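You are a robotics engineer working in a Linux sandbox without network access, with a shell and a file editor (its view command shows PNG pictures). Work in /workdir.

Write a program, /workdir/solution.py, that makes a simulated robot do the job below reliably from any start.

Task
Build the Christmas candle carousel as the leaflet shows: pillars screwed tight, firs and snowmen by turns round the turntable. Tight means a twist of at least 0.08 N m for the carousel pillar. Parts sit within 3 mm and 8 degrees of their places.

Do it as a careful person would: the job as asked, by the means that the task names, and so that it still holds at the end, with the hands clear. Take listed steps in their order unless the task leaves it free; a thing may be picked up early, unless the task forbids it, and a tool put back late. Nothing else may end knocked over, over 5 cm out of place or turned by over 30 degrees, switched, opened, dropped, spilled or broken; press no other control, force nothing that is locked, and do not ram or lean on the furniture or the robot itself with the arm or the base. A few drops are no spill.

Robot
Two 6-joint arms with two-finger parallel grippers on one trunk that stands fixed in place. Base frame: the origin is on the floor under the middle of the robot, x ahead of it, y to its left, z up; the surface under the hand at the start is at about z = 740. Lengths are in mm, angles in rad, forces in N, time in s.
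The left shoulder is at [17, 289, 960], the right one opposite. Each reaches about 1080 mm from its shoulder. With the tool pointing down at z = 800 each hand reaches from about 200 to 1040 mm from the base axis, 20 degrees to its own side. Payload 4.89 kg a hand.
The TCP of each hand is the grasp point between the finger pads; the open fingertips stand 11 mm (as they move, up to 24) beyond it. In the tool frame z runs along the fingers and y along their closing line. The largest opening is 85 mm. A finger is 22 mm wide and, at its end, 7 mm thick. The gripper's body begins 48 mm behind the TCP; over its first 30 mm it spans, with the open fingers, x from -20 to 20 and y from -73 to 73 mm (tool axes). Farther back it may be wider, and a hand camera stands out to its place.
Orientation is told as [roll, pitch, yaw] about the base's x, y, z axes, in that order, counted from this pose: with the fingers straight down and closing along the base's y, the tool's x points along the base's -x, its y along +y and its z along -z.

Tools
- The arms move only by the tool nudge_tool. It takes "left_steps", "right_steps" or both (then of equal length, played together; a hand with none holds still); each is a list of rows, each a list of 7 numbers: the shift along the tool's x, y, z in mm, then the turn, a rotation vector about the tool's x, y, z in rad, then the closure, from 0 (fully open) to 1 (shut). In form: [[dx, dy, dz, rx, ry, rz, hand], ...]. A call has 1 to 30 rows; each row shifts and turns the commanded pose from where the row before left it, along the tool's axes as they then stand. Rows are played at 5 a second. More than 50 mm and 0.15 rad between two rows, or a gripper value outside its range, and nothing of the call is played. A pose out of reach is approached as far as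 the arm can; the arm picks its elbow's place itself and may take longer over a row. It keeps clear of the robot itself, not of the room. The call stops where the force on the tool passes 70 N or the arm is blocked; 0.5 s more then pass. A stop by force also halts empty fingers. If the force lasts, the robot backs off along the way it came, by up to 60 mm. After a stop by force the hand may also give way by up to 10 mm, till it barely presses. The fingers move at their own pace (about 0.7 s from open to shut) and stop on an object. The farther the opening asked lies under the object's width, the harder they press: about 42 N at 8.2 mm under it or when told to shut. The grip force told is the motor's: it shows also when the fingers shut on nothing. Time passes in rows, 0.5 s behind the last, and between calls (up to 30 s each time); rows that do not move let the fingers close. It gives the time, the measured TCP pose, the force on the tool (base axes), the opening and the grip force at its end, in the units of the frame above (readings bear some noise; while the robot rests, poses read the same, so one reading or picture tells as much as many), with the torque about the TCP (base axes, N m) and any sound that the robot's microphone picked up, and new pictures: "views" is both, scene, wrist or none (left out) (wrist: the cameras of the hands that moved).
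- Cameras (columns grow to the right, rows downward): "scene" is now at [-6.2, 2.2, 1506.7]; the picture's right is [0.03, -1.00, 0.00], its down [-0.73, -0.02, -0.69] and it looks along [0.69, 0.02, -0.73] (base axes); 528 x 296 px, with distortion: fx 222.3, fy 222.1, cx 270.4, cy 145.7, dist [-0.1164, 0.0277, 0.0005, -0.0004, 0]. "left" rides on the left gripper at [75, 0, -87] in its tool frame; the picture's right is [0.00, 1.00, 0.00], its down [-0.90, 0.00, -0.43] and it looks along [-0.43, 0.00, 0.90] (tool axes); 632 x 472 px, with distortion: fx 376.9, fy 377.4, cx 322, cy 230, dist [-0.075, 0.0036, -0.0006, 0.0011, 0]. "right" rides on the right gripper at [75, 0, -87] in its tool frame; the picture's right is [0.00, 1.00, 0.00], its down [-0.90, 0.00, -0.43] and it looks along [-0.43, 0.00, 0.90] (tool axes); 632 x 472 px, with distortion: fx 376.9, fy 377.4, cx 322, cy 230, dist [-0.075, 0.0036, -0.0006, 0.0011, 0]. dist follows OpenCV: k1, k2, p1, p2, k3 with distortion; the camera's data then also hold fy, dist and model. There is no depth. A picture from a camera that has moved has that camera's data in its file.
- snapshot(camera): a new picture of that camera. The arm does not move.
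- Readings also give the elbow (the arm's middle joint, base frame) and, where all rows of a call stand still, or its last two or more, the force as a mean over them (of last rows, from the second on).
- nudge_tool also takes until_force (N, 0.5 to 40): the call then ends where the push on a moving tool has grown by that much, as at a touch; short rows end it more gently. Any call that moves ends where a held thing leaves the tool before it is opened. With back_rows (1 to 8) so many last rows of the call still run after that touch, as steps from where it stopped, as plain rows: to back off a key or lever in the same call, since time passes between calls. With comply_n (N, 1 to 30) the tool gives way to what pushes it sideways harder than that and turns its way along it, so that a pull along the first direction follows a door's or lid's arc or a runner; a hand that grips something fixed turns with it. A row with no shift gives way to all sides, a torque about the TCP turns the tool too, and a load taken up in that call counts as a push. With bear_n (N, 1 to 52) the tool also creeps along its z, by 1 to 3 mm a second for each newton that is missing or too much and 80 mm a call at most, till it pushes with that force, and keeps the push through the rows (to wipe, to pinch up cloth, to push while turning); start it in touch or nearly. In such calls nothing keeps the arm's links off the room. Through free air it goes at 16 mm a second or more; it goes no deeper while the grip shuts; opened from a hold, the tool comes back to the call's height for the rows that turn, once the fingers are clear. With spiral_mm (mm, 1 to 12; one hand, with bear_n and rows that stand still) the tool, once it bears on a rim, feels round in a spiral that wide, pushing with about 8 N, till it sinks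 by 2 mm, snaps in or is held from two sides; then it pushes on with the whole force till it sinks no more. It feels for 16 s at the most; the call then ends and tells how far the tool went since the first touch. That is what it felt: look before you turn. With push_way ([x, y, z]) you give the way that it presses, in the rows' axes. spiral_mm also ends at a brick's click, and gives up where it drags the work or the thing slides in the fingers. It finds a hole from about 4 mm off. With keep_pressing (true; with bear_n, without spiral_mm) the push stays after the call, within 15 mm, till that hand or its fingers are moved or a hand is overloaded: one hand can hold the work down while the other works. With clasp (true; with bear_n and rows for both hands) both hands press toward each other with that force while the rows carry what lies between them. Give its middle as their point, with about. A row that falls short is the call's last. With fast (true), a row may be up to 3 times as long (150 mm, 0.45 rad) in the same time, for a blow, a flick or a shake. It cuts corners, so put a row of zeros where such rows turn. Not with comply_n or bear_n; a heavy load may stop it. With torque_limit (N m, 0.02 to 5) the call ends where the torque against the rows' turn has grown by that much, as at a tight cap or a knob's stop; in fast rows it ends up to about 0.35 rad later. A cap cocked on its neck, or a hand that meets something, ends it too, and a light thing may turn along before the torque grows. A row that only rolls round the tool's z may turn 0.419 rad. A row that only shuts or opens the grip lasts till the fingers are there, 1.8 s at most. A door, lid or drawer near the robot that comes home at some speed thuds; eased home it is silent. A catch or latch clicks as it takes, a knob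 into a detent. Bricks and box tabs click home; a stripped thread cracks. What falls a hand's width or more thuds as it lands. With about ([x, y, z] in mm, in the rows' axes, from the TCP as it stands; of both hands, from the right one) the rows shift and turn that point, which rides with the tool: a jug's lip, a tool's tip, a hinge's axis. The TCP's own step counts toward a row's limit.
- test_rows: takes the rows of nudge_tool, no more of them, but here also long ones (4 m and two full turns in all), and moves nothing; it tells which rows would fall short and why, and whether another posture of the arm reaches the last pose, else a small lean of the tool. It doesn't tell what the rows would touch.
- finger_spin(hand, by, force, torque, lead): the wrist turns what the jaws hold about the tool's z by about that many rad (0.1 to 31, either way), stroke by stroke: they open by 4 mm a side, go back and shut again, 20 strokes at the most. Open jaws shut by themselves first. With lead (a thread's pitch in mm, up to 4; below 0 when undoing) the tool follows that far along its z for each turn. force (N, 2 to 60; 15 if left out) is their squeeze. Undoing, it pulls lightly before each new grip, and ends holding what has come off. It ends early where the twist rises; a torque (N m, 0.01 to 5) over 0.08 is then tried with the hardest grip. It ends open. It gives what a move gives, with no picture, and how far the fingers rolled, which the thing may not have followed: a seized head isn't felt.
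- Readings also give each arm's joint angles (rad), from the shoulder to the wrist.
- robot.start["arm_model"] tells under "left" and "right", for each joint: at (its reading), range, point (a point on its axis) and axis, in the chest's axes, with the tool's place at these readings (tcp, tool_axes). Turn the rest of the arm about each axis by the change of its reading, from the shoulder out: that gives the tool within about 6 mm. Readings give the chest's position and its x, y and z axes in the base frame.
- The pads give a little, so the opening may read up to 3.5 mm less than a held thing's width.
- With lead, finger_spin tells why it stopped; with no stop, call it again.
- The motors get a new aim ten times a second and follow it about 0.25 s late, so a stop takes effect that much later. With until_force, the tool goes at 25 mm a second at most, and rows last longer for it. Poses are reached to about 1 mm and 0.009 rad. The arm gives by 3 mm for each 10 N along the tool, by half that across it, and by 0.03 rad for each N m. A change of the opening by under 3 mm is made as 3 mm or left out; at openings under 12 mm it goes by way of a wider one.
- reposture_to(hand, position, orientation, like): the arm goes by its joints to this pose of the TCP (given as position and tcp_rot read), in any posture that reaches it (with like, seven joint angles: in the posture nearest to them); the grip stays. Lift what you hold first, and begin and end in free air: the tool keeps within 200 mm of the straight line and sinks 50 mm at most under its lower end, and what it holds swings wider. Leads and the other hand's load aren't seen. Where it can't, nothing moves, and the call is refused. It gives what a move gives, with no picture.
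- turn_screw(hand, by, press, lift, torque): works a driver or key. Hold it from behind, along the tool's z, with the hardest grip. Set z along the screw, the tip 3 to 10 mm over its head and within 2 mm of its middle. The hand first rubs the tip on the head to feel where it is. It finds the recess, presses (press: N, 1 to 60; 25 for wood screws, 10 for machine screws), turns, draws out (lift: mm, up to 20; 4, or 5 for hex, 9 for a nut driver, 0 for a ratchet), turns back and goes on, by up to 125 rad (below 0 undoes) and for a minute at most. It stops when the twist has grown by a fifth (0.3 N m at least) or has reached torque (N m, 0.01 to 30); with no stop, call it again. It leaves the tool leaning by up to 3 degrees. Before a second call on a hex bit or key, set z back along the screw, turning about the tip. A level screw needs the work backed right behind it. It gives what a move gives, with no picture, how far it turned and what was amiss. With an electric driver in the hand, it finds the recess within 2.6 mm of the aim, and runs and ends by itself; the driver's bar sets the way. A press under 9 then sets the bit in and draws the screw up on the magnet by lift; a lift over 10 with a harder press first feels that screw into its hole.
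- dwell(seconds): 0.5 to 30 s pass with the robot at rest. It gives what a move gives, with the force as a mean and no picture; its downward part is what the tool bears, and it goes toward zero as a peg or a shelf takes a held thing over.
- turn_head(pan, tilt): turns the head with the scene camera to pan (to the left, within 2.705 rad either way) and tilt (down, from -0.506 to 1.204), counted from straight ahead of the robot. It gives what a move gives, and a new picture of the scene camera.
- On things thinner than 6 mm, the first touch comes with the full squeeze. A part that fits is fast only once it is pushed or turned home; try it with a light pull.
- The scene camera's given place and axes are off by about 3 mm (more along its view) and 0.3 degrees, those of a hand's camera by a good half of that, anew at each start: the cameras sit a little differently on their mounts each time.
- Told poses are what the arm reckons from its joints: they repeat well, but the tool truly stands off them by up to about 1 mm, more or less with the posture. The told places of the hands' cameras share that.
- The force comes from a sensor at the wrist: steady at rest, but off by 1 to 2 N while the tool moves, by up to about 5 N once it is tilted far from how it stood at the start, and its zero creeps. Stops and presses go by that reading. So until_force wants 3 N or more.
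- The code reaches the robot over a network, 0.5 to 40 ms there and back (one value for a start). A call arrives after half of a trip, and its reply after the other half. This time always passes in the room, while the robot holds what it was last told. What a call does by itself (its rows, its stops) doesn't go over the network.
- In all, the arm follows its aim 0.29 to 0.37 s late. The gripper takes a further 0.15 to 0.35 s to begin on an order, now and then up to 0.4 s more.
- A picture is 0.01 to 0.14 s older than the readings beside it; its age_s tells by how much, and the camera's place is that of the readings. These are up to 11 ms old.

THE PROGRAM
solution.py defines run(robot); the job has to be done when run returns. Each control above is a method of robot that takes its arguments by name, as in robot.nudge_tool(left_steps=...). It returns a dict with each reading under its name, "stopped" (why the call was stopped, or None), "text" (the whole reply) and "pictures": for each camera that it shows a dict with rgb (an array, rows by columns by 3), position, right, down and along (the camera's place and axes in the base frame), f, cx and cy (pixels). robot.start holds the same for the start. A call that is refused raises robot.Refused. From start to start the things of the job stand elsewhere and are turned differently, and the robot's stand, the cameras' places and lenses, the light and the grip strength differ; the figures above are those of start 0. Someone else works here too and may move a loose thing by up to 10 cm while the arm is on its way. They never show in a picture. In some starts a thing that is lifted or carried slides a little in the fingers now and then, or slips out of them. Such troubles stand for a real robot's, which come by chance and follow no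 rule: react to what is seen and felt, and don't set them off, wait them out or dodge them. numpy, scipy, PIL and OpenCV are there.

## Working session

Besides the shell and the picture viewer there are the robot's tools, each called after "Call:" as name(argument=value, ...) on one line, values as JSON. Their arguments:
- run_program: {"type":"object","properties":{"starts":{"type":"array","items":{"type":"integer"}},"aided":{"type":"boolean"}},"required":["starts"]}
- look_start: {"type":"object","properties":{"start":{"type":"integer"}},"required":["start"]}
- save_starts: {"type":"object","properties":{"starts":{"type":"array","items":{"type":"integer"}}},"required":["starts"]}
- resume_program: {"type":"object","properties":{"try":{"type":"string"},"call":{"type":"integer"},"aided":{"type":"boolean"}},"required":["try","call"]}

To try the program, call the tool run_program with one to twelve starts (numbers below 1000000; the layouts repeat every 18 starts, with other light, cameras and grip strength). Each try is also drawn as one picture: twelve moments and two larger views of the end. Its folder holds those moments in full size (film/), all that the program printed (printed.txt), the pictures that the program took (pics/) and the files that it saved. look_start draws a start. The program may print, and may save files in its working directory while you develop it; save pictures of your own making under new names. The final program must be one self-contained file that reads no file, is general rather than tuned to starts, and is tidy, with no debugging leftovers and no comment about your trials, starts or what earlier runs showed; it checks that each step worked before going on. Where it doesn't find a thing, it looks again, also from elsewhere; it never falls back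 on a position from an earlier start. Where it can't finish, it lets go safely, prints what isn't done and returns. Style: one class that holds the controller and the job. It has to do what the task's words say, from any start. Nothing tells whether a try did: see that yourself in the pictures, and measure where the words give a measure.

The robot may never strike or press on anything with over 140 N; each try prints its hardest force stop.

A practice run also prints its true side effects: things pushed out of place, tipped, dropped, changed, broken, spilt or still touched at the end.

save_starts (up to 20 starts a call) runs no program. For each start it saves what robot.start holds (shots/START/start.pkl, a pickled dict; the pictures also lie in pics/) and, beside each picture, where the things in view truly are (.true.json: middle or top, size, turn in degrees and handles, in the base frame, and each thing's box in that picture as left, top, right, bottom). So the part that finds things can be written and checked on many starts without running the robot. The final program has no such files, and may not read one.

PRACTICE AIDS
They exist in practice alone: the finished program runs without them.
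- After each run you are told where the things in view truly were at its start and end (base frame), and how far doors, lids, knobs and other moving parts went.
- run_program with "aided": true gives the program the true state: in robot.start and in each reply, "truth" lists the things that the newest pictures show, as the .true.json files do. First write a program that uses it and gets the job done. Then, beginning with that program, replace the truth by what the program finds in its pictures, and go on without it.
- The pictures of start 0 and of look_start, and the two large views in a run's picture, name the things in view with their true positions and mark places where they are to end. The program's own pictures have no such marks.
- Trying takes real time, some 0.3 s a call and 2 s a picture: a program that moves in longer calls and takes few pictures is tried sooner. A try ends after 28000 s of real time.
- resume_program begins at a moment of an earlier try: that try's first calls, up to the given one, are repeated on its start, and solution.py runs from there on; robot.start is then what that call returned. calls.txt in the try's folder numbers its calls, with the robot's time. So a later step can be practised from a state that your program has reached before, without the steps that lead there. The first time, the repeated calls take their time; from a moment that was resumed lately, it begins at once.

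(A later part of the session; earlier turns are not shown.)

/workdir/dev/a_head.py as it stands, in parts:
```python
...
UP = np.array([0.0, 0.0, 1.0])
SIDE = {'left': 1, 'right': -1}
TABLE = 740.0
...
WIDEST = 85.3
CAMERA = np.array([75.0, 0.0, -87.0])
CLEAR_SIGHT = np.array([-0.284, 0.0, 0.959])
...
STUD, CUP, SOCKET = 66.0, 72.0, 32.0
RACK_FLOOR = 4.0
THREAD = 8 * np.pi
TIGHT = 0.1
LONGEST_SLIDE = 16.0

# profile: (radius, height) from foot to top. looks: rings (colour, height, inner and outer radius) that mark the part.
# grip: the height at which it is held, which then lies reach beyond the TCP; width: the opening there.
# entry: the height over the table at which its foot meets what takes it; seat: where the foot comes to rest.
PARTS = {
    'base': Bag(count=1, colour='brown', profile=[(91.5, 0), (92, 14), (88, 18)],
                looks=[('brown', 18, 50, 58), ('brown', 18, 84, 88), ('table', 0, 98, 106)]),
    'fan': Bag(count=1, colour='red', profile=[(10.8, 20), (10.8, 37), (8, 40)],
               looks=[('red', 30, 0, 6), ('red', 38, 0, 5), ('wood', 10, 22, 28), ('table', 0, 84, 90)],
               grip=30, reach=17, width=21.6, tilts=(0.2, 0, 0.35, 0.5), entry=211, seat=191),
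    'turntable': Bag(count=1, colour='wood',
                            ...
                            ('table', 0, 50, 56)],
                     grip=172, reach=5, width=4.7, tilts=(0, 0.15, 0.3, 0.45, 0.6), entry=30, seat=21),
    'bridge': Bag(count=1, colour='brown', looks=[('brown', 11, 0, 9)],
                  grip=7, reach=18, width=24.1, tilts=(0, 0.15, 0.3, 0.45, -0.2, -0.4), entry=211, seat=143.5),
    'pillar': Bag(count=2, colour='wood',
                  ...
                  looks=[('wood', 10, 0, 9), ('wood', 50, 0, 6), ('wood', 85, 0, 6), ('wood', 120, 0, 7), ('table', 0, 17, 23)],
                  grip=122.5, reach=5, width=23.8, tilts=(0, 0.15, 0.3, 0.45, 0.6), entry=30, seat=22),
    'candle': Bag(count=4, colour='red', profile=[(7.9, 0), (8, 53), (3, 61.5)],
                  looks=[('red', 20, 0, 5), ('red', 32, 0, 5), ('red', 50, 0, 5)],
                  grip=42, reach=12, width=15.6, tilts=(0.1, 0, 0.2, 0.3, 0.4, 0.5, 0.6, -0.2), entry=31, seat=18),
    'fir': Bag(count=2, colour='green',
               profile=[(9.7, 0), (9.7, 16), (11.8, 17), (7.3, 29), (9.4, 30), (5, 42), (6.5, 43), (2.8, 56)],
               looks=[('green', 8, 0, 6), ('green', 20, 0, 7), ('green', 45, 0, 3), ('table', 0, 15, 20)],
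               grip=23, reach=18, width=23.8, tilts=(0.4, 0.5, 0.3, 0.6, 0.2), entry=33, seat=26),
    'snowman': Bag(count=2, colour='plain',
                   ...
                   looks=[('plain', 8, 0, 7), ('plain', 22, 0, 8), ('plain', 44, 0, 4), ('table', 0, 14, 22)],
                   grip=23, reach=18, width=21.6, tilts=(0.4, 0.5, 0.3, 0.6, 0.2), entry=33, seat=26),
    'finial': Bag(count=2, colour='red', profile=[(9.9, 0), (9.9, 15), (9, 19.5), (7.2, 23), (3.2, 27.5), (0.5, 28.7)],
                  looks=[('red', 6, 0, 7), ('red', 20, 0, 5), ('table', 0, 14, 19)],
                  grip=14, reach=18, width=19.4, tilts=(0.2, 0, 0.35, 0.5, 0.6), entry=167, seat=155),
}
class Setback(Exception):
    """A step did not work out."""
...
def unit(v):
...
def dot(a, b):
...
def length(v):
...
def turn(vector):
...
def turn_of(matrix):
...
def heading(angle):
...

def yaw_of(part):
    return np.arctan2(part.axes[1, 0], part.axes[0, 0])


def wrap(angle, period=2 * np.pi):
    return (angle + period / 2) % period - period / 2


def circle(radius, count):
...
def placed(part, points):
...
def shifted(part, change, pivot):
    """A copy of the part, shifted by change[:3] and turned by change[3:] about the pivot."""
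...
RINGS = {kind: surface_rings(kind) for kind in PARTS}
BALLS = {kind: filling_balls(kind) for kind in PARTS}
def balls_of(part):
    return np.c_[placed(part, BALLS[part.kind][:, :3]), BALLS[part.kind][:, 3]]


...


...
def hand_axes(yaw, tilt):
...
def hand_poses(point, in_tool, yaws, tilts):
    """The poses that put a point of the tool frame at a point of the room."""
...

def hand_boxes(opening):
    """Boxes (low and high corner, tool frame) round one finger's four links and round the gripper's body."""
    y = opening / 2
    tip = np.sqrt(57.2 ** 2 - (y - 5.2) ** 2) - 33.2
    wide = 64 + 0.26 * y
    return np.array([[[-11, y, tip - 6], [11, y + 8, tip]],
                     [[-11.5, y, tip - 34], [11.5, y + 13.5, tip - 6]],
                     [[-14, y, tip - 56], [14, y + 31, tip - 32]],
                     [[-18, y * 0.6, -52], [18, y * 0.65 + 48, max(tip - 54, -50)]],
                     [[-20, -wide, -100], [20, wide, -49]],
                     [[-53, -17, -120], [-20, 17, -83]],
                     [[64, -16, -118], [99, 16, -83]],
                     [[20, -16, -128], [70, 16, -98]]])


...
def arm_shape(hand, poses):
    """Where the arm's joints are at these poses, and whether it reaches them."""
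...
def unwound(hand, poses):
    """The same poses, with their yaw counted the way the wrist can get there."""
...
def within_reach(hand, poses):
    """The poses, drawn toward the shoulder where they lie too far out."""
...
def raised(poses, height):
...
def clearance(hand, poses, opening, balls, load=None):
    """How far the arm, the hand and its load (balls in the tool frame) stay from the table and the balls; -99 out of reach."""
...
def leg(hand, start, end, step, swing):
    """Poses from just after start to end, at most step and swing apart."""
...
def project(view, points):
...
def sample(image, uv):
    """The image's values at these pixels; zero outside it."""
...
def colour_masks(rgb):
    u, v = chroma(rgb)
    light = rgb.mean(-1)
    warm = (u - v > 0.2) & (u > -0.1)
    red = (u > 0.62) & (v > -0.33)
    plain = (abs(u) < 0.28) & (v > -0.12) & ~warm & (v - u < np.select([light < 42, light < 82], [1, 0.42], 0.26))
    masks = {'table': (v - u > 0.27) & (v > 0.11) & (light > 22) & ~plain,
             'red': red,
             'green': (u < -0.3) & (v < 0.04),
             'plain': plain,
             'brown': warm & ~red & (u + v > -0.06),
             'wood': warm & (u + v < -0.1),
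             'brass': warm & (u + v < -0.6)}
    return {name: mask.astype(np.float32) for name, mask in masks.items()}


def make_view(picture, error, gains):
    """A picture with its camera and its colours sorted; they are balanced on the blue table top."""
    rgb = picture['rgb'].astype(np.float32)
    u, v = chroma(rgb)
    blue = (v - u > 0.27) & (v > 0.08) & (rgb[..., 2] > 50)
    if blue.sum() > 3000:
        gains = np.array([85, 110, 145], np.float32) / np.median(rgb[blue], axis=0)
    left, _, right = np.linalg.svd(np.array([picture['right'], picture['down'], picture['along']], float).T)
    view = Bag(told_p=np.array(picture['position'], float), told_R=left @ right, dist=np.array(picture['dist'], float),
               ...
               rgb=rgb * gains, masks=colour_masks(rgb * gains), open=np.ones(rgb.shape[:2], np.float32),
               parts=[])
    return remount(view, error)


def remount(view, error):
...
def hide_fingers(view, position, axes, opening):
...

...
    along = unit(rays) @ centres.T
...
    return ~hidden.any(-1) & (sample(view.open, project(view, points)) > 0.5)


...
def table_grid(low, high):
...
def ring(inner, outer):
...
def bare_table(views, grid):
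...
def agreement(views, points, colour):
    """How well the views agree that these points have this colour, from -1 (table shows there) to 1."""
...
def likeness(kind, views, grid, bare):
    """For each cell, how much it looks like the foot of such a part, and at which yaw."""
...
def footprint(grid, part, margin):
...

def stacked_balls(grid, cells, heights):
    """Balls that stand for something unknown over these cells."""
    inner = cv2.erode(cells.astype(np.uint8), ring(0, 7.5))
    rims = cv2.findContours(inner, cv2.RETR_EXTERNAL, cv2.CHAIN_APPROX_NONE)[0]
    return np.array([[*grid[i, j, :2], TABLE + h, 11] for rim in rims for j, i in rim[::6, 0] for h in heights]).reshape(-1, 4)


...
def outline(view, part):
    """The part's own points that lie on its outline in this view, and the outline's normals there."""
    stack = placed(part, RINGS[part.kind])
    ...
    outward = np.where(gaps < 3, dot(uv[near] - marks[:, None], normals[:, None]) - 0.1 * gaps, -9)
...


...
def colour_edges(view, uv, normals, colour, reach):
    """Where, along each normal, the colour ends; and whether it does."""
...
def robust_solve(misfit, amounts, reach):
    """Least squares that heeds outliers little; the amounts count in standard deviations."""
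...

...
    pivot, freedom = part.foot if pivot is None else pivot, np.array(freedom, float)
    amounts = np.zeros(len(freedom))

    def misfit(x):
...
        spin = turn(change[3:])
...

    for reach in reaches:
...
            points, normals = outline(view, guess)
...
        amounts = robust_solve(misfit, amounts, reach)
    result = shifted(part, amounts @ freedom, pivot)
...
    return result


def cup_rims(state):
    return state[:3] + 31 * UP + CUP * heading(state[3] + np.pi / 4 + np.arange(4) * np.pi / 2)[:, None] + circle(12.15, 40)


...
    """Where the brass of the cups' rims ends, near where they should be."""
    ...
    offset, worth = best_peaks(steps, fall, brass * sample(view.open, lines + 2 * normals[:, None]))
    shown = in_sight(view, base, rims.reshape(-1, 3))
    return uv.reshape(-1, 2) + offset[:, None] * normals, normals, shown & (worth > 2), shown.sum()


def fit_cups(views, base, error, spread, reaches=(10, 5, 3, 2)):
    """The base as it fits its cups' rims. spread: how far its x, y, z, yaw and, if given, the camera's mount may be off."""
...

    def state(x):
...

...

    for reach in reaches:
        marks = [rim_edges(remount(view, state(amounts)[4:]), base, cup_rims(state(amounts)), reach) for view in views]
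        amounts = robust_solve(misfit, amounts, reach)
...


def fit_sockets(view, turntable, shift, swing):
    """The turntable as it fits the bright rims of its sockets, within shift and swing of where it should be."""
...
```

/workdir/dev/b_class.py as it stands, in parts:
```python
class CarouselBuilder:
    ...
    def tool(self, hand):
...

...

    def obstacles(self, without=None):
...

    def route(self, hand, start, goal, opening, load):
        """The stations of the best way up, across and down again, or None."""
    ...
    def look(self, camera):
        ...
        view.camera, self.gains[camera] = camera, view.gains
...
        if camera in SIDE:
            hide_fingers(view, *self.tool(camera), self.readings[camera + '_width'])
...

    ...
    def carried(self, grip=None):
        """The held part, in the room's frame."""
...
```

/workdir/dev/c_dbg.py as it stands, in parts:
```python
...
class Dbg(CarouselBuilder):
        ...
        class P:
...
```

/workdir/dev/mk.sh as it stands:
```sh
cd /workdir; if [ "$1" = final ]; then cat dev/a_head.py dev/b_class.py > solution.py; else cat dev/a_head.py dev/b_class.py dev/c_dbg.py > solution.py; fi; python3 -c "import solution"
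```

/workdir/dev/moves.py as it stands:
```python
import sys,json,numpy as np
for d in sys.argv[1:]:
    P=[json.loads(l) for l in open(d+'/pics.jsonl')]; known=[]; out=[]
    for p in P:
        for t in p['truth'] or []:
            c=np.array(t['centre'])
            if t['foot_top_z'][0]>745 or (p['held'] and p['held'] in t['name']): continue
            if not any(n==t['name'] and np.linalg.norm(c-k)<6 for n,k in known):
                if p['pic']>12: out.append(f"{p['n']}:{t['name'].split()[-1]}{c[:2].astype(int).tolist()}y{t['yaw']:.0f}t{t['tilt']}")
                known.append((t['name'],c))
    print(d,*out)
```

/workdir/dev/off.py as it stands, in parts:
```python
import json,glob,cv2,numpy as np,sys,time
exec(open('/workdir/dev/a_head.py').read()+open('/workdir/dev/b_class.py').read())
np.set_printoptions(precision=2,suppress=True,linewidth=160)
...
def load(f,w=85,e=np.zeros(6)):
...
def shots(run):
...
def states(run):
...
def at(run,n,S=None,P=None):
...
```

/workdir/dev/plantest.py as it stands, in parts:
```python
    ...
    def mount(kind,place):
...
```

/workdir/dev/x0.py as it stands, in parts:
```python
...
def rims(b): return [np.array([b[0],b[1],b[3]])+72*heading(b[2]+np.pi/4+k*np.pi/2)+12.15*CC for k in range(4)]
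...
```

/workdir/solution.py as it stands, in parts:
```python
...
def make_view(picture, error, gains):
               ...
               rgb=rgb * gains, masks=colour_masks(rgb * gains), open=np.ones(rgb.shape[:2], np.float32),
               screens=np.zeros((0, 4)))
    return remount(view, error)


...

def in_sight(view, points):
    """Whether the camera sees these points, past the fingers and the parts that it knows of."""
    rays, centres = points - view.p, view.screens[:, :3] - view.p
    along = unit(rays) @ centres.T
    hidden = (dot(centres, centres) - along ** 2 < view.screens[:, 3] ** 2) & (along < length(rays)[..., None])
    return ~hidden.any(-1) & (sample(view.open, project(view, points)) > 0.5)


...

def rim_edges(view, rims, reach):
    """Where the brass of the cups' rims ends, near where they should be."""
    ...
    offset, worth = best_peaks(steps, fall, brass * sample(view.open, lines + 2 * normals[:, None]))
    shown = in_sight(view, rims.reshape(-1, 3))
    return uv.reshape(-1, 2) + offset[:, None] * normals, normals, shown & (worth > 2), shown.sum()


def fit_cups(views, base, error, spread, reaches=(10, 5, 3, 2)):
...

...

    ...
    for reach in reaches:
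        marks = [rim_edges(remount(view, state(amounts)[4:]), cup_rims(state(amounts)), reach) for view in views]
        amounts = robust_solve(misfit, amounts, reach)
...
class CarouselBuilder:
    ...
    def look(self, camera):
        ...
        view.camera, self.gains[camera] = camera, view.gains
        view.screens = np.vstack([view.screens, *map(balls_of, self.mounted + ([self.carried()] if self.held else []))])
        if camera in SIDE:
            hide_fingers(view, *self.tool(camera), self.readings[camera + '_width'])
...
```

```bash
cd /workdir && python3 - <<'E'
s=open('/workdir/dev/a_head.py').read()
def rep(a,b):
    global s
    assert s.count(a)==1,(s.count(a),a)
    s=s.replace(a,b)
rep('''def in_sight(view, points):
    """Whether the camera sees these points, past the fingers and the parts that it knows of."""
    rays, centres = points - view.p, view.screens[:, :3] - view.p
    along = unit(rays) @ centres.T
    hidden = (dot(centres, centres) - along ** 2 < view.screens[:, 3] ** 2) & (along < length(rays)[..., None] - 6)
''','''def in_sight(view, part, points):
    """Whether the camera sees these points of the part, past the fingers and the other parts that it knows of."""
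    balls = all_balls(other for other in view.parts if other.kind != part.kind or length(other.foot - part.foot) > 25)
    rays, centres = points - view.p, balls[:, :3] - view.p
    along = unit(rays) @ centres.T
    hidden = (dot(centres, centres) - along ** 2 < balls[:, 3] ** 2) & (along < length(rays)[..., None])
''')
rep('''               screens=np.zeros((0, 4)))''','''               parts=[])''')
rep('''    return np.c_[placed(part, BALLS[part.kind][:, :3]), BALLS[part.kind][:, 3]]
''','''    return np.c_[placed(part, BALLS[part.kind][:, :3]), BALLS[part.kind][:, 3]]


def all_balls(parts):
    return np.vstack([np.zeros((0, 4)), *map(balls_of, parts)])
''')
rep('''    keep = (outward.max(1) > -1.5) & (sample(view.open, marks + 3 * normals) > 0.5)
    return RINGS[part.kind].reshape(-1, 3)[near[np.arange(len(marks)), outward.argmax(1)]][keep], normals[keep]
''','''    points = RINGS[part.kind].reshape(-1, 3)[near[np.arange(len(marks)), outward.argmax(1)]]
    keep = (outward.max(1) > -1.5) & (sample(view.open, marks + 3 * normals) > 0.5) & in_sight(view, part, placed(part, points))
    return points[keep], normals[keep]
''')
a=s.index('def fit_outline'); b=s.index('def cup_rims')
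s=s[:a]+'''def fit_outline(views, part, freedom, reaches=(10, 5, 2.5), pivot=None, riders=()):
    """The part as it fits its own and its riders' outlines. Each row of freedom is a move (shift, turn) that it may have made."""
    pivot, freedom = part.foot if pivot is None else pivot, np.array(freedom, float)
    amounts = np.zeros(len(freedom))

    def misfit(x):
        change = x @ freedom
        spin = turn(change[3:])
        return np.concatenate([dot(project(v, pivot + change[:3] + p @ spin.T) - e, n) for v, p, n, e in marks])

    for reach in reaches:
        marks, shown = [], 0
        for view, member in product(views, (part, *riders)):
            guess = shifted(member, amounts @ freedom, pivot)
            points, normals = outline(view, guess)
            edges, found = colour_edges(view, project(view, placed(guess, points)), normals, PARTS[member.kind].colour, reach)
            marks.append((view, placed(member, points[found]) - pivot, normals[found], edges[found]))
            shown += len(points)
        amounts = robust_solve(misfit, amounts, reach)
    result = shifted(part, amounts @ freedom, pivot)
    result.shown, result.support = shown, (abs(misfit(amounts)) < 1.3).sum() / (shown + 10)
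    return result


'''+s[b:]
rep('''def rim_edges(view, rims, reach):''','''def rim_edges(view, base, rims, reach):''')
rep('''in_sight(view, rims.reshape(-1, 3))''','''in_sight(view, base, rims.reshape(-1, 3))''')
rep('''rim_edges(remount(view, state(amounts)[4:]), cup_rims''','''rim_edges(remount(view, state(amounts)[4:]), base, cup_rims''')
open('/workdir/dev/a_head.py','w').write(s)
s=open('/workdir/dev/b_class.py').read()
rep('''        view.screens = np.vstack([view.screens, *map(balls_of, self.mounted + ([self.carried()] if self.held else []))])
''','''        view.parts = self.parts() + ([self.carried()] if self.held else [])
''')
rep('''    def obstacles(self, without=None):
        parts = [part for part in (self.base, *self.loose, *self.mounted) if part is not None and part is not without]
        return np.vstack([self.clutter, *map(balls_of, parts)])
''','''    def parts(self):
        return [part for part in (self.base, *self.loose, *self.mounted) if part]

    def obstacles(self, without=None):
        return np.vstack([self.clutter, all_balls(part for part in self.parts() if part is not without)])
''')
open('/workdir/dev/b_class.py','w').write(s)
E
cat > /tmp/t.py <<'E'
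exec(open('/workdir/dev/off.py').read())
import collections
R=collections.defaultdict(list)
for run in sys.argv[1:]:
  S=states(run); P=shots(run)
  for n in P:
    why=P[n]['why']
    if why not in('close_in','take','mount_part','sight_place'): continue
    b,v=at(run,n,S,P)
    if why=='mount_part':
        p=b.mounted[-1]; r=fit_outline([v],p,np.diag([1.5,1.5,1.5,0,0,0])[:3],(6,4,2.5)); R['post '+p.kind].append((r.support,r.shown,abs(r.foot-p.foot).max()))
    elif why=='close_in':
        pos=b.tool(v.camera)[0]; p=min(b.loose+b.mounted,key=lambda p:length((p.foot-pos)[:2])-(20 if p.kind in('turntable','bridge') else 0))
        if p.kind=='turntable' and p.place: continue
        r=fit_outline([v],p,np.diag([8,8,0,0,0,.1])[[0,1,5] if p.kind=='bridge' else [0,1]],(18,10,5,2.5)); R['near '+p.kind].append((r.support,r.shown,abs(r.foot-p.foot).max()))
    else:
        p=b.carried(); r=fit_outline([v],p,np.diag([.5,.5,3,0,0,0])[:3],(6,4,2.5)); R['held '+p.kind].append((r.support,r.shown,abs(r.foot-p.foot).max()))
pickle.dump(dict(R),open('/tmp/R%s.pkl'%sys.argv[1],'wb'))
E
python3 /tmp/t.py 015_start{0,19,21,22,23,24} & python3 /tmp/t.py 015_start{25,26,28,29,30}; wait; python3 - <<'E'
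import pickle,numpy as np
A=pickle.load(open('/tmp/R015_start0.pkl','rb'));B=pickle.load(open('/tmp/R015_start25.pkl','rb'))
for k in sorted(A):
    v=np.array(A[k]+B.get(k,[])); print(k,len(v),'low',np.sort(v[:,0])[:4].round(2),'med',np.median(v[:,0]).round(2),'shown',v[:,1].min(),np.median(v[:,1]),'move',np.sort(v[:,2])[-2:].round(1))
E
sed -i "s/p\['pic'\]>12/p['n']>45/" dev/moves.py; python3 dev/moves.py runs/015_start* | cut -c1-250
```

```text
held bridge 20 low [0.59 0.64 0.66 0.68] med 0.79 shown 158.0 178.5 move [1.7 1.7]
held candle 74 low [0.37 0.38 0.41 0.43] med 0.65 shown 44.0 60.0 move [3.3 3.4]
held fan 23 low [0.09 0.1  0.11 0.14] med 0.29 shown 46.0 48.0 move [0.7 0.7]
held finial 34 low [0.58 0.61 0.62 0.65] med 0.76 shown 39.0 43.0 move [1.1 2.1]
held fir 40 low [0.33 0.34 0.36 0.37] med 0.54 shown 115.0 128.0 move [0.9 1.3]
held pillar 43 low [0.61 0.62 0.63 0.65] med 0.82 shown 162.0 181.0 move [1.4 1.6]
held snowman 40 low [0.39 0.44 0.48 0.51] med 0.8 shown 70.0 82.5 move [1.  1.7]
held turntable 21 low [0.71 0.71 0.72 0.74] med 0.85 shown 196.0 203.0 move [1.1 1.3]
near bridge 10 low [0.89 0.89 0.89 0.9 ] med 0.9 shown 308.0 317.0 move [2.6 4.2]
near candle 37 low [0.43 0.55 0.59 0.66] med 0.86 shown 90.0 101.0 move [5.3 6.3]
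near fan 13 low [0.42 0.42 0.42 0.44] med 0.45 shown 83.0 86.0 move [2.8 3.1]
near finial 18 low [0.8  0.84 0.86 0.87] med 0.87 shown 65.0 67.5 move [2.  2.2]
near fir 20 low [0.67 0.69 0.7  0.71] med 0.75 shown 105.0 123.5 move [2.2 2.3]
near pillar 43 low [0.7  0.72 0.76 0.76] med 0.85 shown 135.0 141.0 move [4.3 4.5]
near snowman 20 low [0.55 0.81 0.81 0.82] med 0.86 shown 122.0 132.5 move [2.9 3.4]
near turntable 12 low [0.81 0.82 0.88 0.91] med 0.92 shown 215.0 220.5 move [2.5 2.7]
post bridge 8 low [0.69 0.8  0.81 0.81] med 0.82 shown 362.0 369.5 move [1.4 1.5]
post candle 37 low [0.52 0.59 0.6  0.61] med 0.66 shown 81.0 97.0 move [1.9 2.5]
post fan 6 low [0.28 0.4  0.43 0.47] med 0.45 shown 89.0 92.5 move [0.5 0.6]
post finial 16 low [0.07 0.08 0.33 0.78] med 0.81 shown 73.0 79.0 move [2.3 3.1]
post fir 20 low [0.7  0.7  0.7  0.71] med 0.76 shown 90.0 102.5 move [1.6 1.6]
post pillar 21 low [0.79 0.82 0.84 0.84] med 0.87 shown 133.0 141.0 move [1.7 1.8]
post snowman 20 low [0.71 0.73 0.73 0.75] med 0.78 shown 100.0 110.5 move [1.  3.1]
post turntable 10 low [0.82 0.82 0.84 0.86] med 0.87 shown 219.0 232.0 move [1.  1.9]
runs/015_start0 144:leaflet[1029, -41]y-97t0 190:holder[545, -280]y-90t0 374:finial[776, 262]y176t0 408:base[714, -85]y-115t0 465:wheel[533, 271]y-26t0 467:basket[1035, 400]y-87t0
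runs/015_start19 178:holder[582, -161]y-101t0 273:leaflet[1093, 41]y-93t0 373:bridge[631, 1]y105t0
runs/015_start21 374:basket[1035, 550]y-87t0
runs/015_start22
runs/015_start23 290:holder[645, -230]y-90t0 399:basket[1135, 450]y-87t0 410:wheel[754, 385]y141t0 443:wheel[763, 270]y158t0 478:wheel[646, 214]y143t0
runs/015_start24 393:base[771, 41]y171t0 432:wheel[520, 149]y11t0
runs/015_start25 360:base[692, -8]y-92t0 378:holder[545, -230]y-90t0 380:finial[824, 97]y149t0
runs/015_start26
runs/015_start28 130:base[786, 43]y-9t0
runs/015_start29 349:holder[595, -280]y-90t0 357:leaflet[1049, -169]y-89t0 470:wheel[646, 355]y-159t0
runs/015_start30
runs/015_start35
```

```bash
cd /workdir && python3 - <<'E'
s=open('/workdir/dev/a_head.py').read()
def rep(a,b):
    global s
    assert s.count(a)==1,(s.count(a),a)
    s=s.replace(a,b)
rep('''# entry: the height over''','''# lying: the (height, width) of grips for when it has fallen over.
# entry: the height over''')
rep("""'fan': Bag(count=1, colour='red',""","""'fan': Bag(count=1, colour='knob',""")
rep("tilts=(0.2, 0, 0.35, 0.5), entry=211, seat=191","tilts=(0.2, 0, 0.35, 0.5), lying=(), entry=211, seat=191")
rep("""tilts=(0, 0.15, 0.3, 0.45, 0.6), entry=30, seat=21""","""tilts=(0, 0.15, 0.3, 0.45, 0.6),
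                     lying=((80, 16.4), (55, 16.4)), entry=30, seat=21""")
rep("-0.2, -0.4), entry=211, seat=143.5","-0.2, -0.4), lying=(), entry=211, seat=143.5")
rep("""tilts=(0, 0.15, 0.3, 0.45, 0.6), entry=30, seat=22""","""tilts=(0, 0.15, 0.3, 0.45, 0.6),
                  lying=((72, 19), (96, 19), (48, 19), (122, 23.8)), entry=30, seat=22""")
rep("""0.6, -0.2), entry=31, seat=18""","""0.6, -0.2),
                  lying=((36, 15.6), (46, 15.6), (22, 15.6)), entry=31, seat=18""")
rep("""width=23.8, tilts=(0.4, 0.5, 0.3, 0.6, 0.2), entry""","""width=23.8, tilts=(0.4, 0.5, 0.3, 0.6, 0.2), lying=((19, 23),), entry""")
rep("""width=21.6, tilts=(0.4, 0.5, 0.3, 0.6, 0.2), entry""","""width=21.6, tilts=(0.4, 0.5, 0.3, 0.6, 0.2), lying=((21, 21.6),), entry""")
rep("""0.35, 0.5, 0.6), entry=167""","""0.35, 0.5, 0.6), lying=((12, 19.4),), entry=167""")
rep('''def wrap(angle''','''def lean_of(part):
    return np.arccos(np.clip(part.axes[2, 2], -1, 1))


def stands(part):
    return lean_of(part) < 0.1


def long_axis(part):
    return part.axes[:, 0 if part.kind == 'bridge' else 2]


def bearing(vector):
    return np.arctan2(vector[1], vector[0])


def wrap(angle''')
rep('''def yaw_of(part):
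    return np.arctan2(part.axes[1, 0], part.axes[0, 0])
''','''def yaw_of(part):
    return bearing(part.axes[:, 0])
''')
rep('''def all_balls(parts):
    return np.vstack([np.zeros((0, 4)), *map(balls_of, parts)])
''','''def all_balls(parts):
    return np.vstack([np.zeros((0, 4)), *map(balls_of, parts)])


def middle_of(part):
    return placed(part, BALLS[part.kind][:, :3].mean(0))


def top_of(part):
    return placed(part, RINGS[part.kind])[..., 2].max()


def resting(kind, axes, spot):
    """Such a part with its middle over the spot and its lowest point at the spot's height."""
    lowest = min((RINGS[kind] @ axes[2]).min(), 0)
    return Bag(kind=kind, foot=spot - axes @ BALLS[kind][:, :3].mean(0) * [1, 1, 0] - lowest * UP, axes=axes, place=None)
''')
rep('''def hand_boxes(opening):''','''def grips_for(part, to_mount):
    """The ways to hold the part, best first. A grip's tilt is the hand's when the part is upright."""
    spec, lean = PARTS[part.kind], lean_of(part)
    if lean > 0.8:
        return [Bag(height=height, offset=0, width=width, tilt=tilt, rank=rank + number,
                    in_tool=np.array([9 * np.sin(tilt - np.sign(tilt) * lean), 0, 21]))
                for rank, tilt in enumerate(LYING_TILTS) for number, (height, width) in enumerate(spec.lying)]
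    offsets = (0,) if part.kind != 'bridge' else (30, -30) if to_mount else (0, 40, -40, 72, -72)
    return [Bag(height=spec.grip, offset=offset, width=spec.width, tilt=tilt, rank=rank, in_tool=spec.reach * UP)
            for rank, tilt in enumerate(spec.tilts) for offset in offsets]


def grip_poses(part, grip, yaws):
    """The poses in which a hand has the part by this grip."""
    ahead = heading(np.atleast_1d(yaws))
    point = placed(part, grip.height * UP) - grip.offset * np.sign(ahead @ part.axes[:, :1]) * part.axes[:, 0]
    return hand_poses(point, grip.in_tool, yaws, grip.tilt - np.arctan2(ahead @ part.axes[:, 2], part.axes[2, 2]))


def hand_boxes(opening):''')
rep('''LONGEST_SLIDE = 16.0
''','''LONGEST_SLIDE = 16.0
LYING_TILTS = (0.8, -0.95, 0.95, 0.65, -1.15, 1.25, 1.57, -1.57)
''')
rep("""             'red': red,
""","""             'red': red,
             'knob': red | ((u > 0.1) & (v > -0.03)),
""")
rep('''def make_view(picture, error, gains):
    """A picture with its camera and its colours sorted; they are balanced on the blue table top."""''',
'''def make_view(picture, error, gains, border=0):
    """A picture with its camera and its colours sorted; they are balanced on the blue table top, away from the border."""''')
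rep('''    if blue.sum() > 3000:''','''    blue[:, :border] = blue[:, blue.shape[1] - border:] = False
    if blue.sum() > 3000:''')
rep('''def stacked_balls(grid, cells, heights):
    """Balls that stand for something unknown over these cells."""
    inner = cv2.erode(cells.astype(np.uint8), ring(0, 7.5))
    rims = cv2.findContours(inner, cv2.RETR_EXTERNAL, cv2.CHAIN_APPROX_NONE)[0]
    return np.array([[*grid[i, j, :2], TABLE + h, 11] for rim in rims for j, i in rim[::6, 0] for h in heights]).reshape(-1, 4)
''','''def stacked_balls(grid, cells, heights, radius):
    """Balls that stand for something unknown over these cells."""
    inner = cv2.erode(cells.astype(np.uint8), ring(0, 7.5))
    rims = [rim[::radius // 2 + 1, 0] for rim in cv2.findContours(inner, cv2.RETR_EXTERNAL, cv2.CHAIN_APPROX_NONE)[0]]
    return np.array([[*grid[i, j, :2], TABLE + h, radius] for rim in rims for j, i in rim for h in heights]).reshape(-1, 4)
''')
s+='''

# ---- Finding parts that have fallen

def unexplained(view, kind, known):
    """For each pixel, how much it speaks for a part of this kind other than the known parts."""
    colour = PARTS[kind].looks[0][0]
    balls = all_balls(part for part in known if any(look[0] == colour for look in PARTS[part.kind].looks))
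    sizes = view.f[0] * (balls[:, 3] + 3) / np.maximum((balls[:, :3] - view.p) @ view.R[:, 2], 40)
    taken = np.zeros(view.open.shape, np.float32)
    for (u, v), size in zip(project(view, balls[:, :3]), sizes):
        cv2.circle(taken, (int(u), int(v)), int(size), 1, -1)
    votes = view.masks[colour] * (1.3 - taken) - 0.3 * view.open - 0.7 * view.masks['table']
    return cv2.GaussianBlur(np.dstack([votes, view.open]), (0, 0), 1)


def evidence(views, kind, known):
    """A function that tells how well the views agree that an unknown part of this kind fills given points."""
    images = [unexplained(view, kind, known) for view in views]

    def rate(points):
        total = sum(sample(image, project(view, points)) for view, image in zip(views, images))
        return total[..., 0] / (total[..., 1] + 0.6)
    return rate


def spread_out(points, apart, count):
    """The first of the points, leaving out those near an earlier one."""
    for _ in range(count):
        if len(points):
            yield points[0]
            points = points[length(points - points[0]) > apart]


def guess_pose(rate, kind, spot):
    """The pose round the spot in which the part is rated best, and that rating; found by breeding random poses."""
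    chance, count = np.random.default_rng(0), 2400
    surface = RINGS[kind].reshape(-1, 3)
    points = surface[chance.choice(len(surface), 70)]
    middle = points.mean(0)
    points -= middle
    leans = np.where(chance.random(count) < 0.7, np.pi / 2 * bool(PARTS[kind].lying), chance.normal(0.8, 0.8, count))
    spins = Rotation.from_euler('ZY', np.c_[chance.uniform(-np.pi, np.pi, count), leans])
    centres = spot - spins.apply(chance.permutation(np.resize(BALLS[kind][:, :3], (count, 3))) - middle)
    for size in (6, 4, 3, 2, 1.5, 1, 0.5):
        centres = centres + chance.normal(0, size, (count, 3))
        spins = Rotation.from_rotvec(chance.normal(0, size / length(points).max(), (count, 3))) * spins
        cloud = centres[:, None] + points @ spins.as_matrix().transpose(0, 2, 1)
        ratings = rate(cloud).mean(1) - 0.03 * np.maximum(TABLE - cloud[..., 2].min(1), 0)
        best = np.argsort(-ratings)[np.arange(count) % 60]
        centres, spins = centres[best], spins[best]
    return Bag(kind=kind, foot=centres[0] - spins[0].apply(middle), axes=spins[0].as_matrix()), ratings.max()


def fit_freely(views, guess):
    """The part as it fits the views best: as guessed, end over end, or upright."""
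    middle, kind = middle_of(guess), guess.kind
    swing = 6 / length(RINGS[kind] - RINGS[kind].mean((0, 1))).max()
    upright = Bag(kind=kind, foot=middle - BALLS[kind][:, 2].mean() * UP, axes=turn(bearing(long_axis(guess)) * UP))
    freedom = np.diag([5, 5, 5, swing, swing, swing])
    best = fit_outline(views, upright, freedom[[0, 1, 2, 5] if kind == 'bridge' else :3], (12, 8, 5, 2.5), middle)
    best.support += 0.05
    for flip in (0, np.pi) if kind != 'fan' else ():
        trial = shifted(guess, np.r_[0, 0, 0, flip * guess.axes[:, 0]], middle)
        turns = trial.axes.T[:3 if kind == 'bridge' else 2] * swing
        seen = fit_outline(views, trial, np.vstack([freedom[:3], np.c_[0 * turns, turns]]), (12, 8, 5, 2.5), middle)
        if seen.support > best.support and (kind != 'bridge' or seen.axes[2, 2] > 0):
            best = seen
    best.place = None
    return best
'''.replace("freedom[[0, 1, 2, 5] if kind == 'bridge' else :3]","freedom[[0, 1, 2, 5] if kind == 'bridge' else [0, 1, 2]]")
open('/workdir/dev/a_head.py','w').write(s)
E
cat > dev/b_class.py <<'E'


class CarouselBuilder:
    """Drives both arms through the steps of the leaflet."""

    def __init__(self, robot):
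        self.robot = robot
        self.readings = robot.start
        self.opening = {hand: WIDEST for hand in SIDE}
        self.mount = {camera: np.zeros(6) for camera in ('scene', *SIDE)}
        self.gains = {camera: np.ones(3, np.float32) for camera in self.mount}
        self.front = None
        self.table = None
        self.room = None
        self.clutter = np.zeros((0, 4))
        self.base = None
        self.places = []
        self.loose = []
        self.mounted = []
        self.held = None
        self.failures = 0

    # ---- Moving the arms

    def tool(self, hand):
        axes = Rotation.from_euler('xyz', self.readings[hand + '_tcp_rot']).as_matrix() * [-1, 1, -1]
        return np.array(self.readings[hand + '_position'], float), axes

    def pose(self, hand):
        position, axes = self.tool(hand)
        return unwound(hand, [*position, np.arctan2(-axes[0, 1], axes[1, 1]), np.arctan2(-axes[2, 0], -axes[2, 2])])[0]

    def play(self, hand, steps, **options):
        """Plays steps (shift and turn in the tool's axes) and tells whether all of them ran."""
        closure = float(np.clip((WIDEST - self.opening[hand]) / 85.8, 0, 1))
        rows = [[*map(float, step), closure] for step in steps]
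        for first in range(0, len(rows), 30):
            try:
                self.readings = self.robot.nudge_tool(**{hand + '_steps': rows[first:first + 30]}, **options)
            except self.robot.Refused as refusal:
                raise Setback('a move was refused: %s' % refusal)
            self.check_grip()
            if self.readings['stopped']:
                return False
        return True

    def steps_through(self, hand, poses):
        position, axes = self.tool(hand)
        steps = []
        for pose in poses:
            after = hand_axes(pose[3], pose[4])
            steps.append(np.r_[(pose[:3] - position) @ axes, turn_of(axes.T @ after)])
            position, axes = pose[:3], after
        return steps

    def follow(self, hand, stations, step=42, **options):
        """Goes in straight legs from station to station, with a short rest at each."""
        start, poses = self.pose(hand), []
        for station in stations:
            if length(station - start) > 1e-3:
                poses += list(leg(hand, start, station, step, 0.135))
                poses.append(poses[-1])
                start = station
        return self.play(hand, self.steps_through(hand, poses), **options)

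    def set_opening(self, hand, opening):
        if opening != self.opening[hand]:
            self.opening[hand] = opening
            self.play(hand, [np.zeros(6)])

    def parts(self):
        return [part for part in (self.base, *self.loose, *self.mounted) if part]

    def obstacles(self, without=None):
        return np.vstack([self.clutter, all_balls(part for part in self.parts() if part is not without)])

    def route(self, hand, start, goal, opening, load):
        """The stations of the best way up, across and down again, or None."""
        balls, lowest = self.obstacles(), max(start[2], goal[2])
        detours = [None] + [end[:3] + offset for end in (goal, start) for offset in circle(130, 8)]
        ways = []
        for height, detour in product(lowest + np.array([0, 20, 45, 75, 110, 150, 200, 260]), detours):
            stations = [start, raised(start, height - start[2]), raised(goal, height - goal[2]), goal]
            if detour is not None:
                stations.insert(2, np.r_[detour[:2], height, (start[3:] + goal[3:]) / 2])
            effort = length(np.diff(stations, axis=0)[:, :3]).sum() + (0 if detour is None else 80)
            if load is None and length(goal[:2] - start[:2]) > 60:
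                effort += 2.5 * max(TABLE + 240 - height, 0)
            if height < TABLE + 480 or height == lowest:
                ways.append((effort, stations))
        at_ends = np.minimum(clearance(hand, within_reach(hand, [start, goal]), opening, balls, load), 6)
        best, least = None, np.inf
        for effort, stations in sorted(ways, key=lambda way: way[0]):
            if effort >= least:
                break
            legs = [leg(hand, a, b, 9, 0.08) for a, b in zip(stations, stations[1:])]
            gaps = clearance(hand, np.vstack(legs), opening, balls, load)
            up, across, down = np.split(gaps, [len(legs[0]), -len(legs[-1]) - 1])
            squeeze = max(at_ends[0] - up.min(), at_ends[1] - down.min(), 0)
            margin = min(up[-1], across.min(initial=99), down[0])
            effort += 15 * max(28 - margin, 0) + 15 * max(squeeze - 2, 0)
            if squeeze < 6 and margin > 3 and effort < least:
                best, least = stations, effort
        return best

    def travel(self, hand, goal):
        """Brings the hand to the pose, clear of all that is known, with the other arm out of the way."""
        other = 'left' if hand == 'right' else 'right'
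        if self.pose(other)[1] * SIDE[other] < 470:
            self.park(other)
        self.move_clear(hand, goal)

    def move_clear(self, hand, goal):
        goal = within_reach(hand, unwound(hand, goal))[0]
        load = None
        if self.held and self.held.hand == hand:
            load = balls_of(self.held)
            load = np.vstack([load, load - np.r_[LONGEST_SLIDE * self.tool(hand)[1][2], 0]])
        stations = self.route(hand, self.pose(hand), goal, self.readings[hand + '_width'], load)
        if stations is None:
            raise Setback('there is no free way for the %s hand' % hand)
        if not self.follow(hand, stations[1:], 42 if load is None else 30) or length(self.pose(hand)[:3] - goal[:3]) > 6:
            raise Setback('the %s hand was stopped on its way' % hand)

    def park(self, hand):
        self.move_clear(hand, [480, 500 * SIDE[hand], TABLE + 340, 0, 0])

    def settle(self, hand, point, in_tool):
        """Brings a point of the tool frame over a point of the room, to the nearest millimetre."""
        for _ in range(2):
            position, axes = self.tool(hand)
            error = np.round(0.9 * (point - position - axes @ in_tool)) * [1, 1, 0]
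            if error.any():
                self.play(hand, [np.r_[error @ axes, 0, 0, 0], np.zeros(6)])

    def lift(self, hand, height, step=15, **options):
        """Moves straight up, or down for a negative height; tells whether it got all the way."""
        count = int(np.ceil(abs(height) / step))
        return self.play(hand, [np.r_[height / count * self.tool(hand)[1][2], 0, 0, 0] for _ in range(count)], **options)

    # ---- Looking

    def look(self, camera):
        picture = self.robot.snapshot(camera=camera)['pictures'][camera]
        view = make_view(picture, self.mount[camera], self.gains[camera], 0 if camera in SIDE else 150)
        view.camera, self.gains[camera] = camera, view.gains
        view.parts = self.parts() + ([self.carried()] if self.held else [])
        if camera in SIDE:
            hide_fingers(view, *self.tool(camera), self.readings[camera + '_width'])
        return view

    def look_at(self, hand, pose):
        self.travel(hand, pose)
        self.set_opening(hand, WIDEST)
        return self.look(hand)

    def look_from(self, hand, target, yaw, tilt):
        """Looks at the target from the free pose that is nearest to this yaw and tilt."""
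        options = product(np.arange(-np.pi, np.pi, 0.2), (0, 0.15, 0.3, 0.45, 0.6), (300, 350, 400))
        yaws, tilts, distances = np.array(list(options)).T
        poses = hand_poses(target - hand_axes(yaws, tilts) @ CLEAR_SIGHT * distances[:, None], CAMERA, yaws, tilts)
        gaps = clearance(hand, poses, WIDEST, self.obstacles())
        cost = abs(wrap(yaws - yaw)) + 2 * abs(tilts - tilt) + 0.006 * distances + 0.2 * np.maximum(30 - gaps, 0)
        if gaps[cost.argmin()] < 12:
            raise Setback('the %s hand finds no room to look from' % hand)
        return self.look_at(hand, poses[cost.argmin()])

    def look_round(self, hand, target, tilt):
        """Looks at the target from three sides."""
        return [self.look_from(hand, target, yaw * SIDE[hand], lean) for yaw, lean in ((0.65, tilt), (-0.45, 0.6), (-1.55, tilt))]

    def nearest_hand(self, point):
        return min(SIDE, key=lambda hand: 0.1 * abs(self.pose(hand)[1] - point[1]) - SIDE[hand] * point[1])

    def find_table(self):
        grid = table_grid((250, -200), (900, 200))
        for tilt in (None, 0.95, 0.7):
            if tilt:
                self.readings = self.robot.turn_head(pan=0.0, tilt=tilt)
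            rows = np.flatnonzero(bare_table([self.look('scene')], grid).mean(1) > 0.5)
            if len(rows) > 20:
                return grid[rows[0], 0, 0]
        raise Setback('the table is not in sight')

    def overview(self, shift):
        """Pictures of the whole table from high above, by both hands."""
        stations = ((90, 330, 340, 0, -0.1), (300, 370, 320, -0.25, 0), (330, 110, 310, -0.25, 0), (90, 90, 340, 0, -0.1))
        return [self.look_at(hand, [self.front + x + shift, side * (y + shift), TABLE + z, side * yaw, tilt])
                for hand, side in SIDE.items() for x, y, z, yaw, tilt in stations]

    def lacking(self):
        """The kinds of the parts whose whereabouts are not known."""
        known = [part.kind for part in self.parts()]
        return [kind for kind, spec in PARTS.items() for _ in range(spec.count - known.count(kind))]

    def take_stock(self, views):
        """Finds the base, the loose parts that stand on the table and all else there; tells whether the base was found."""
        grid = table_grid((self.front - 20, -660), (self.front + 720, 660))
        bare = bare_table(views, grid)
        seen = np.max([sample(view.open, project(view, grid)) for view in views], axis=0) > 0.5
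        labels = ndimage.label(bare > 0.5)[0]
        if not labels.any():
            return False
        top = np.zeros(bare.shape, np.uint8)
        cv2.fillConvexPoly(top, cv2.convexHull(cv2.findNonZero(np.uint8(labels == np.bincount(labels[labels > 0]).argmax()))), 1)
        vacant, tall, found = cv2.erode(top, ring(0, 12), borderValue=0) > 0, None, []
        for kind, spec in PARTS.items():
            if kind == 'turntable':
                unknown = np.uint8(vacant & seen & (bare < 0.5))
                tall = cv2.dilate(cv2.morphologyEx(unknown, cv2.MORPH_OPEN, ring(0, 58)), ring(0, 28)) & unknown
                vacant &= cv2.dilate(tall, ring(0, 5)) == 0
            wanted = spec.count - sum(part.kind == kind for part in self.mounted)
            score, yaws = likeness(kind, views, grid, bare) if wanted else (None, None)
            if kind == 'base' and self.base:
                score += 0.2 * (length(grid - self.base.foot) < 30)
            for _ in range(wanted):
                cell = np.unravel_index(np.where(vacant & (length(grid[..., :2]) < 1090), score, -1).argmax(), score.shape)
                if score[cell] > (0.35 if kind == 'base' else 0.55):
                    found.append(Bag(kind=kind, foot=grid[cell].copy(), axes=turn(yaws[cell] * UP), place=None))
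                    vacant &= ~footprint(grid, found[-1], 9)
            if not found:
                return False
        low = cv2.morphologyEx(np.uint8(vacant & seen & (bare < 0.5)), cv2.MORPH_OPEN, ring(0, 14))
        self.clutter = np.vstack([stacked_balls(grid, tall, np.arange(10, 235, 18), 11), stacked_balls(grid, low, (6, 13), 6)])
        self.table = grid[::2, ::2][(top > cv2.erode(tall, ring(0, 15)))[::2, ::2]]
        self.room = grid[cv2.erode(np.uint8(vacant & (bare > 0.5)), ring(0, 45), borderValue=0) > 0]
        self.loose = found[1:]
        for part in self.loose:
            if part.kind == 'candle' and agreement(views, part.foot + circle(13, 24) + 18 * UP, 'wood').mean() > 0.4:
                part.foot[2] += RACK_FLOOR
        self.move_base(self.orient_base(views, found[0].foot))
        return True

    def orient_base(self, views, foot):
        """The base near this point, with the yaw of its studs' line, found from its cups and from what stands on the studs."""
        moves = np.array(list(product(range(-8, 9, 2), range(-8, 9, 2), np.arange(0, np.pi / 2, 0.03))))
        rims = np.array([cup_rims(np.r_[foot + [x, y, 0], yaw])[:, ::4] for x, y, yaw in moves])
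        rims -= 0.1 * (rims - rims.mean(2, keepdims=True))
        x, y, yaw = moves[agreement(views, rims, 'brass').mean((1, 2)).argmax()]
        foot = foot + [x, y, 0]
        studs = foot + STUD * heading(yaw + np.arange(4) * np.pi / 2)[:, None] + np.multiply.outer([21, 24, 27], UP)
        marks = agreement(views, studs, 'wood').sum(1)
        yaw += np.pi / 2 * (marks[1] + marks[3] > marks[0] + marks[2])
        if self.base:
            yaw = yaw_of(self.base) + wrap(yaw - yaw_of(self.base), np.pi / 2 if self.mounted else np.pi)
        return Bag(kind='base', foot=foot, axes=turn(yaw * UP))

    def move_base(self, seen):
        """Notes where the base now is, and with it all that is mounted on it."""
        swing = seen.axes @ self.base.axes.T if self.base else np.eye(3)
        self.base = self.base or Bag(kind='base')
        self.base.foot, self.base.axes = seen.foot, seen.axes
        for part in self.mounted:
            part.axes = swing @ part.axes
            part.foot = self.seat_of(part.place).foot

    def calibrate(self, hand):
        """Finds how the hand's camera sits on its mount, from three looks at the base's cups."""
        views = self.look_round(hand, self.base.foot + 31 * UP, 0)
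        seen = fit_cups(views, self.base, self.mount[hand], [10, 10, 0.25, 0.1, 1.5, 1.5, 2.5, 0.003, 0.003, 0.003])
        if seen.support < 0.5:
            raise Setback('the base is not where it was seen')
        self.mount[hand] = seen.error
        self.move_base(seen)
        return views

    def survey(self):
        """Looks over the table till all parts are found, each time from other places."""
        if self.front is None:
            for hand in SIDE:
                self.park(hand)
            self.front = self.find_table()
        before, views = [part for part in self.loose if stands(part)], []
        for shift in (0, 60, -50):
            views += self.overview(shift)
            if not self.take_stock(views):
                continue
            for hand in ('right', 'left'):
                if not self.mount[hand].any():
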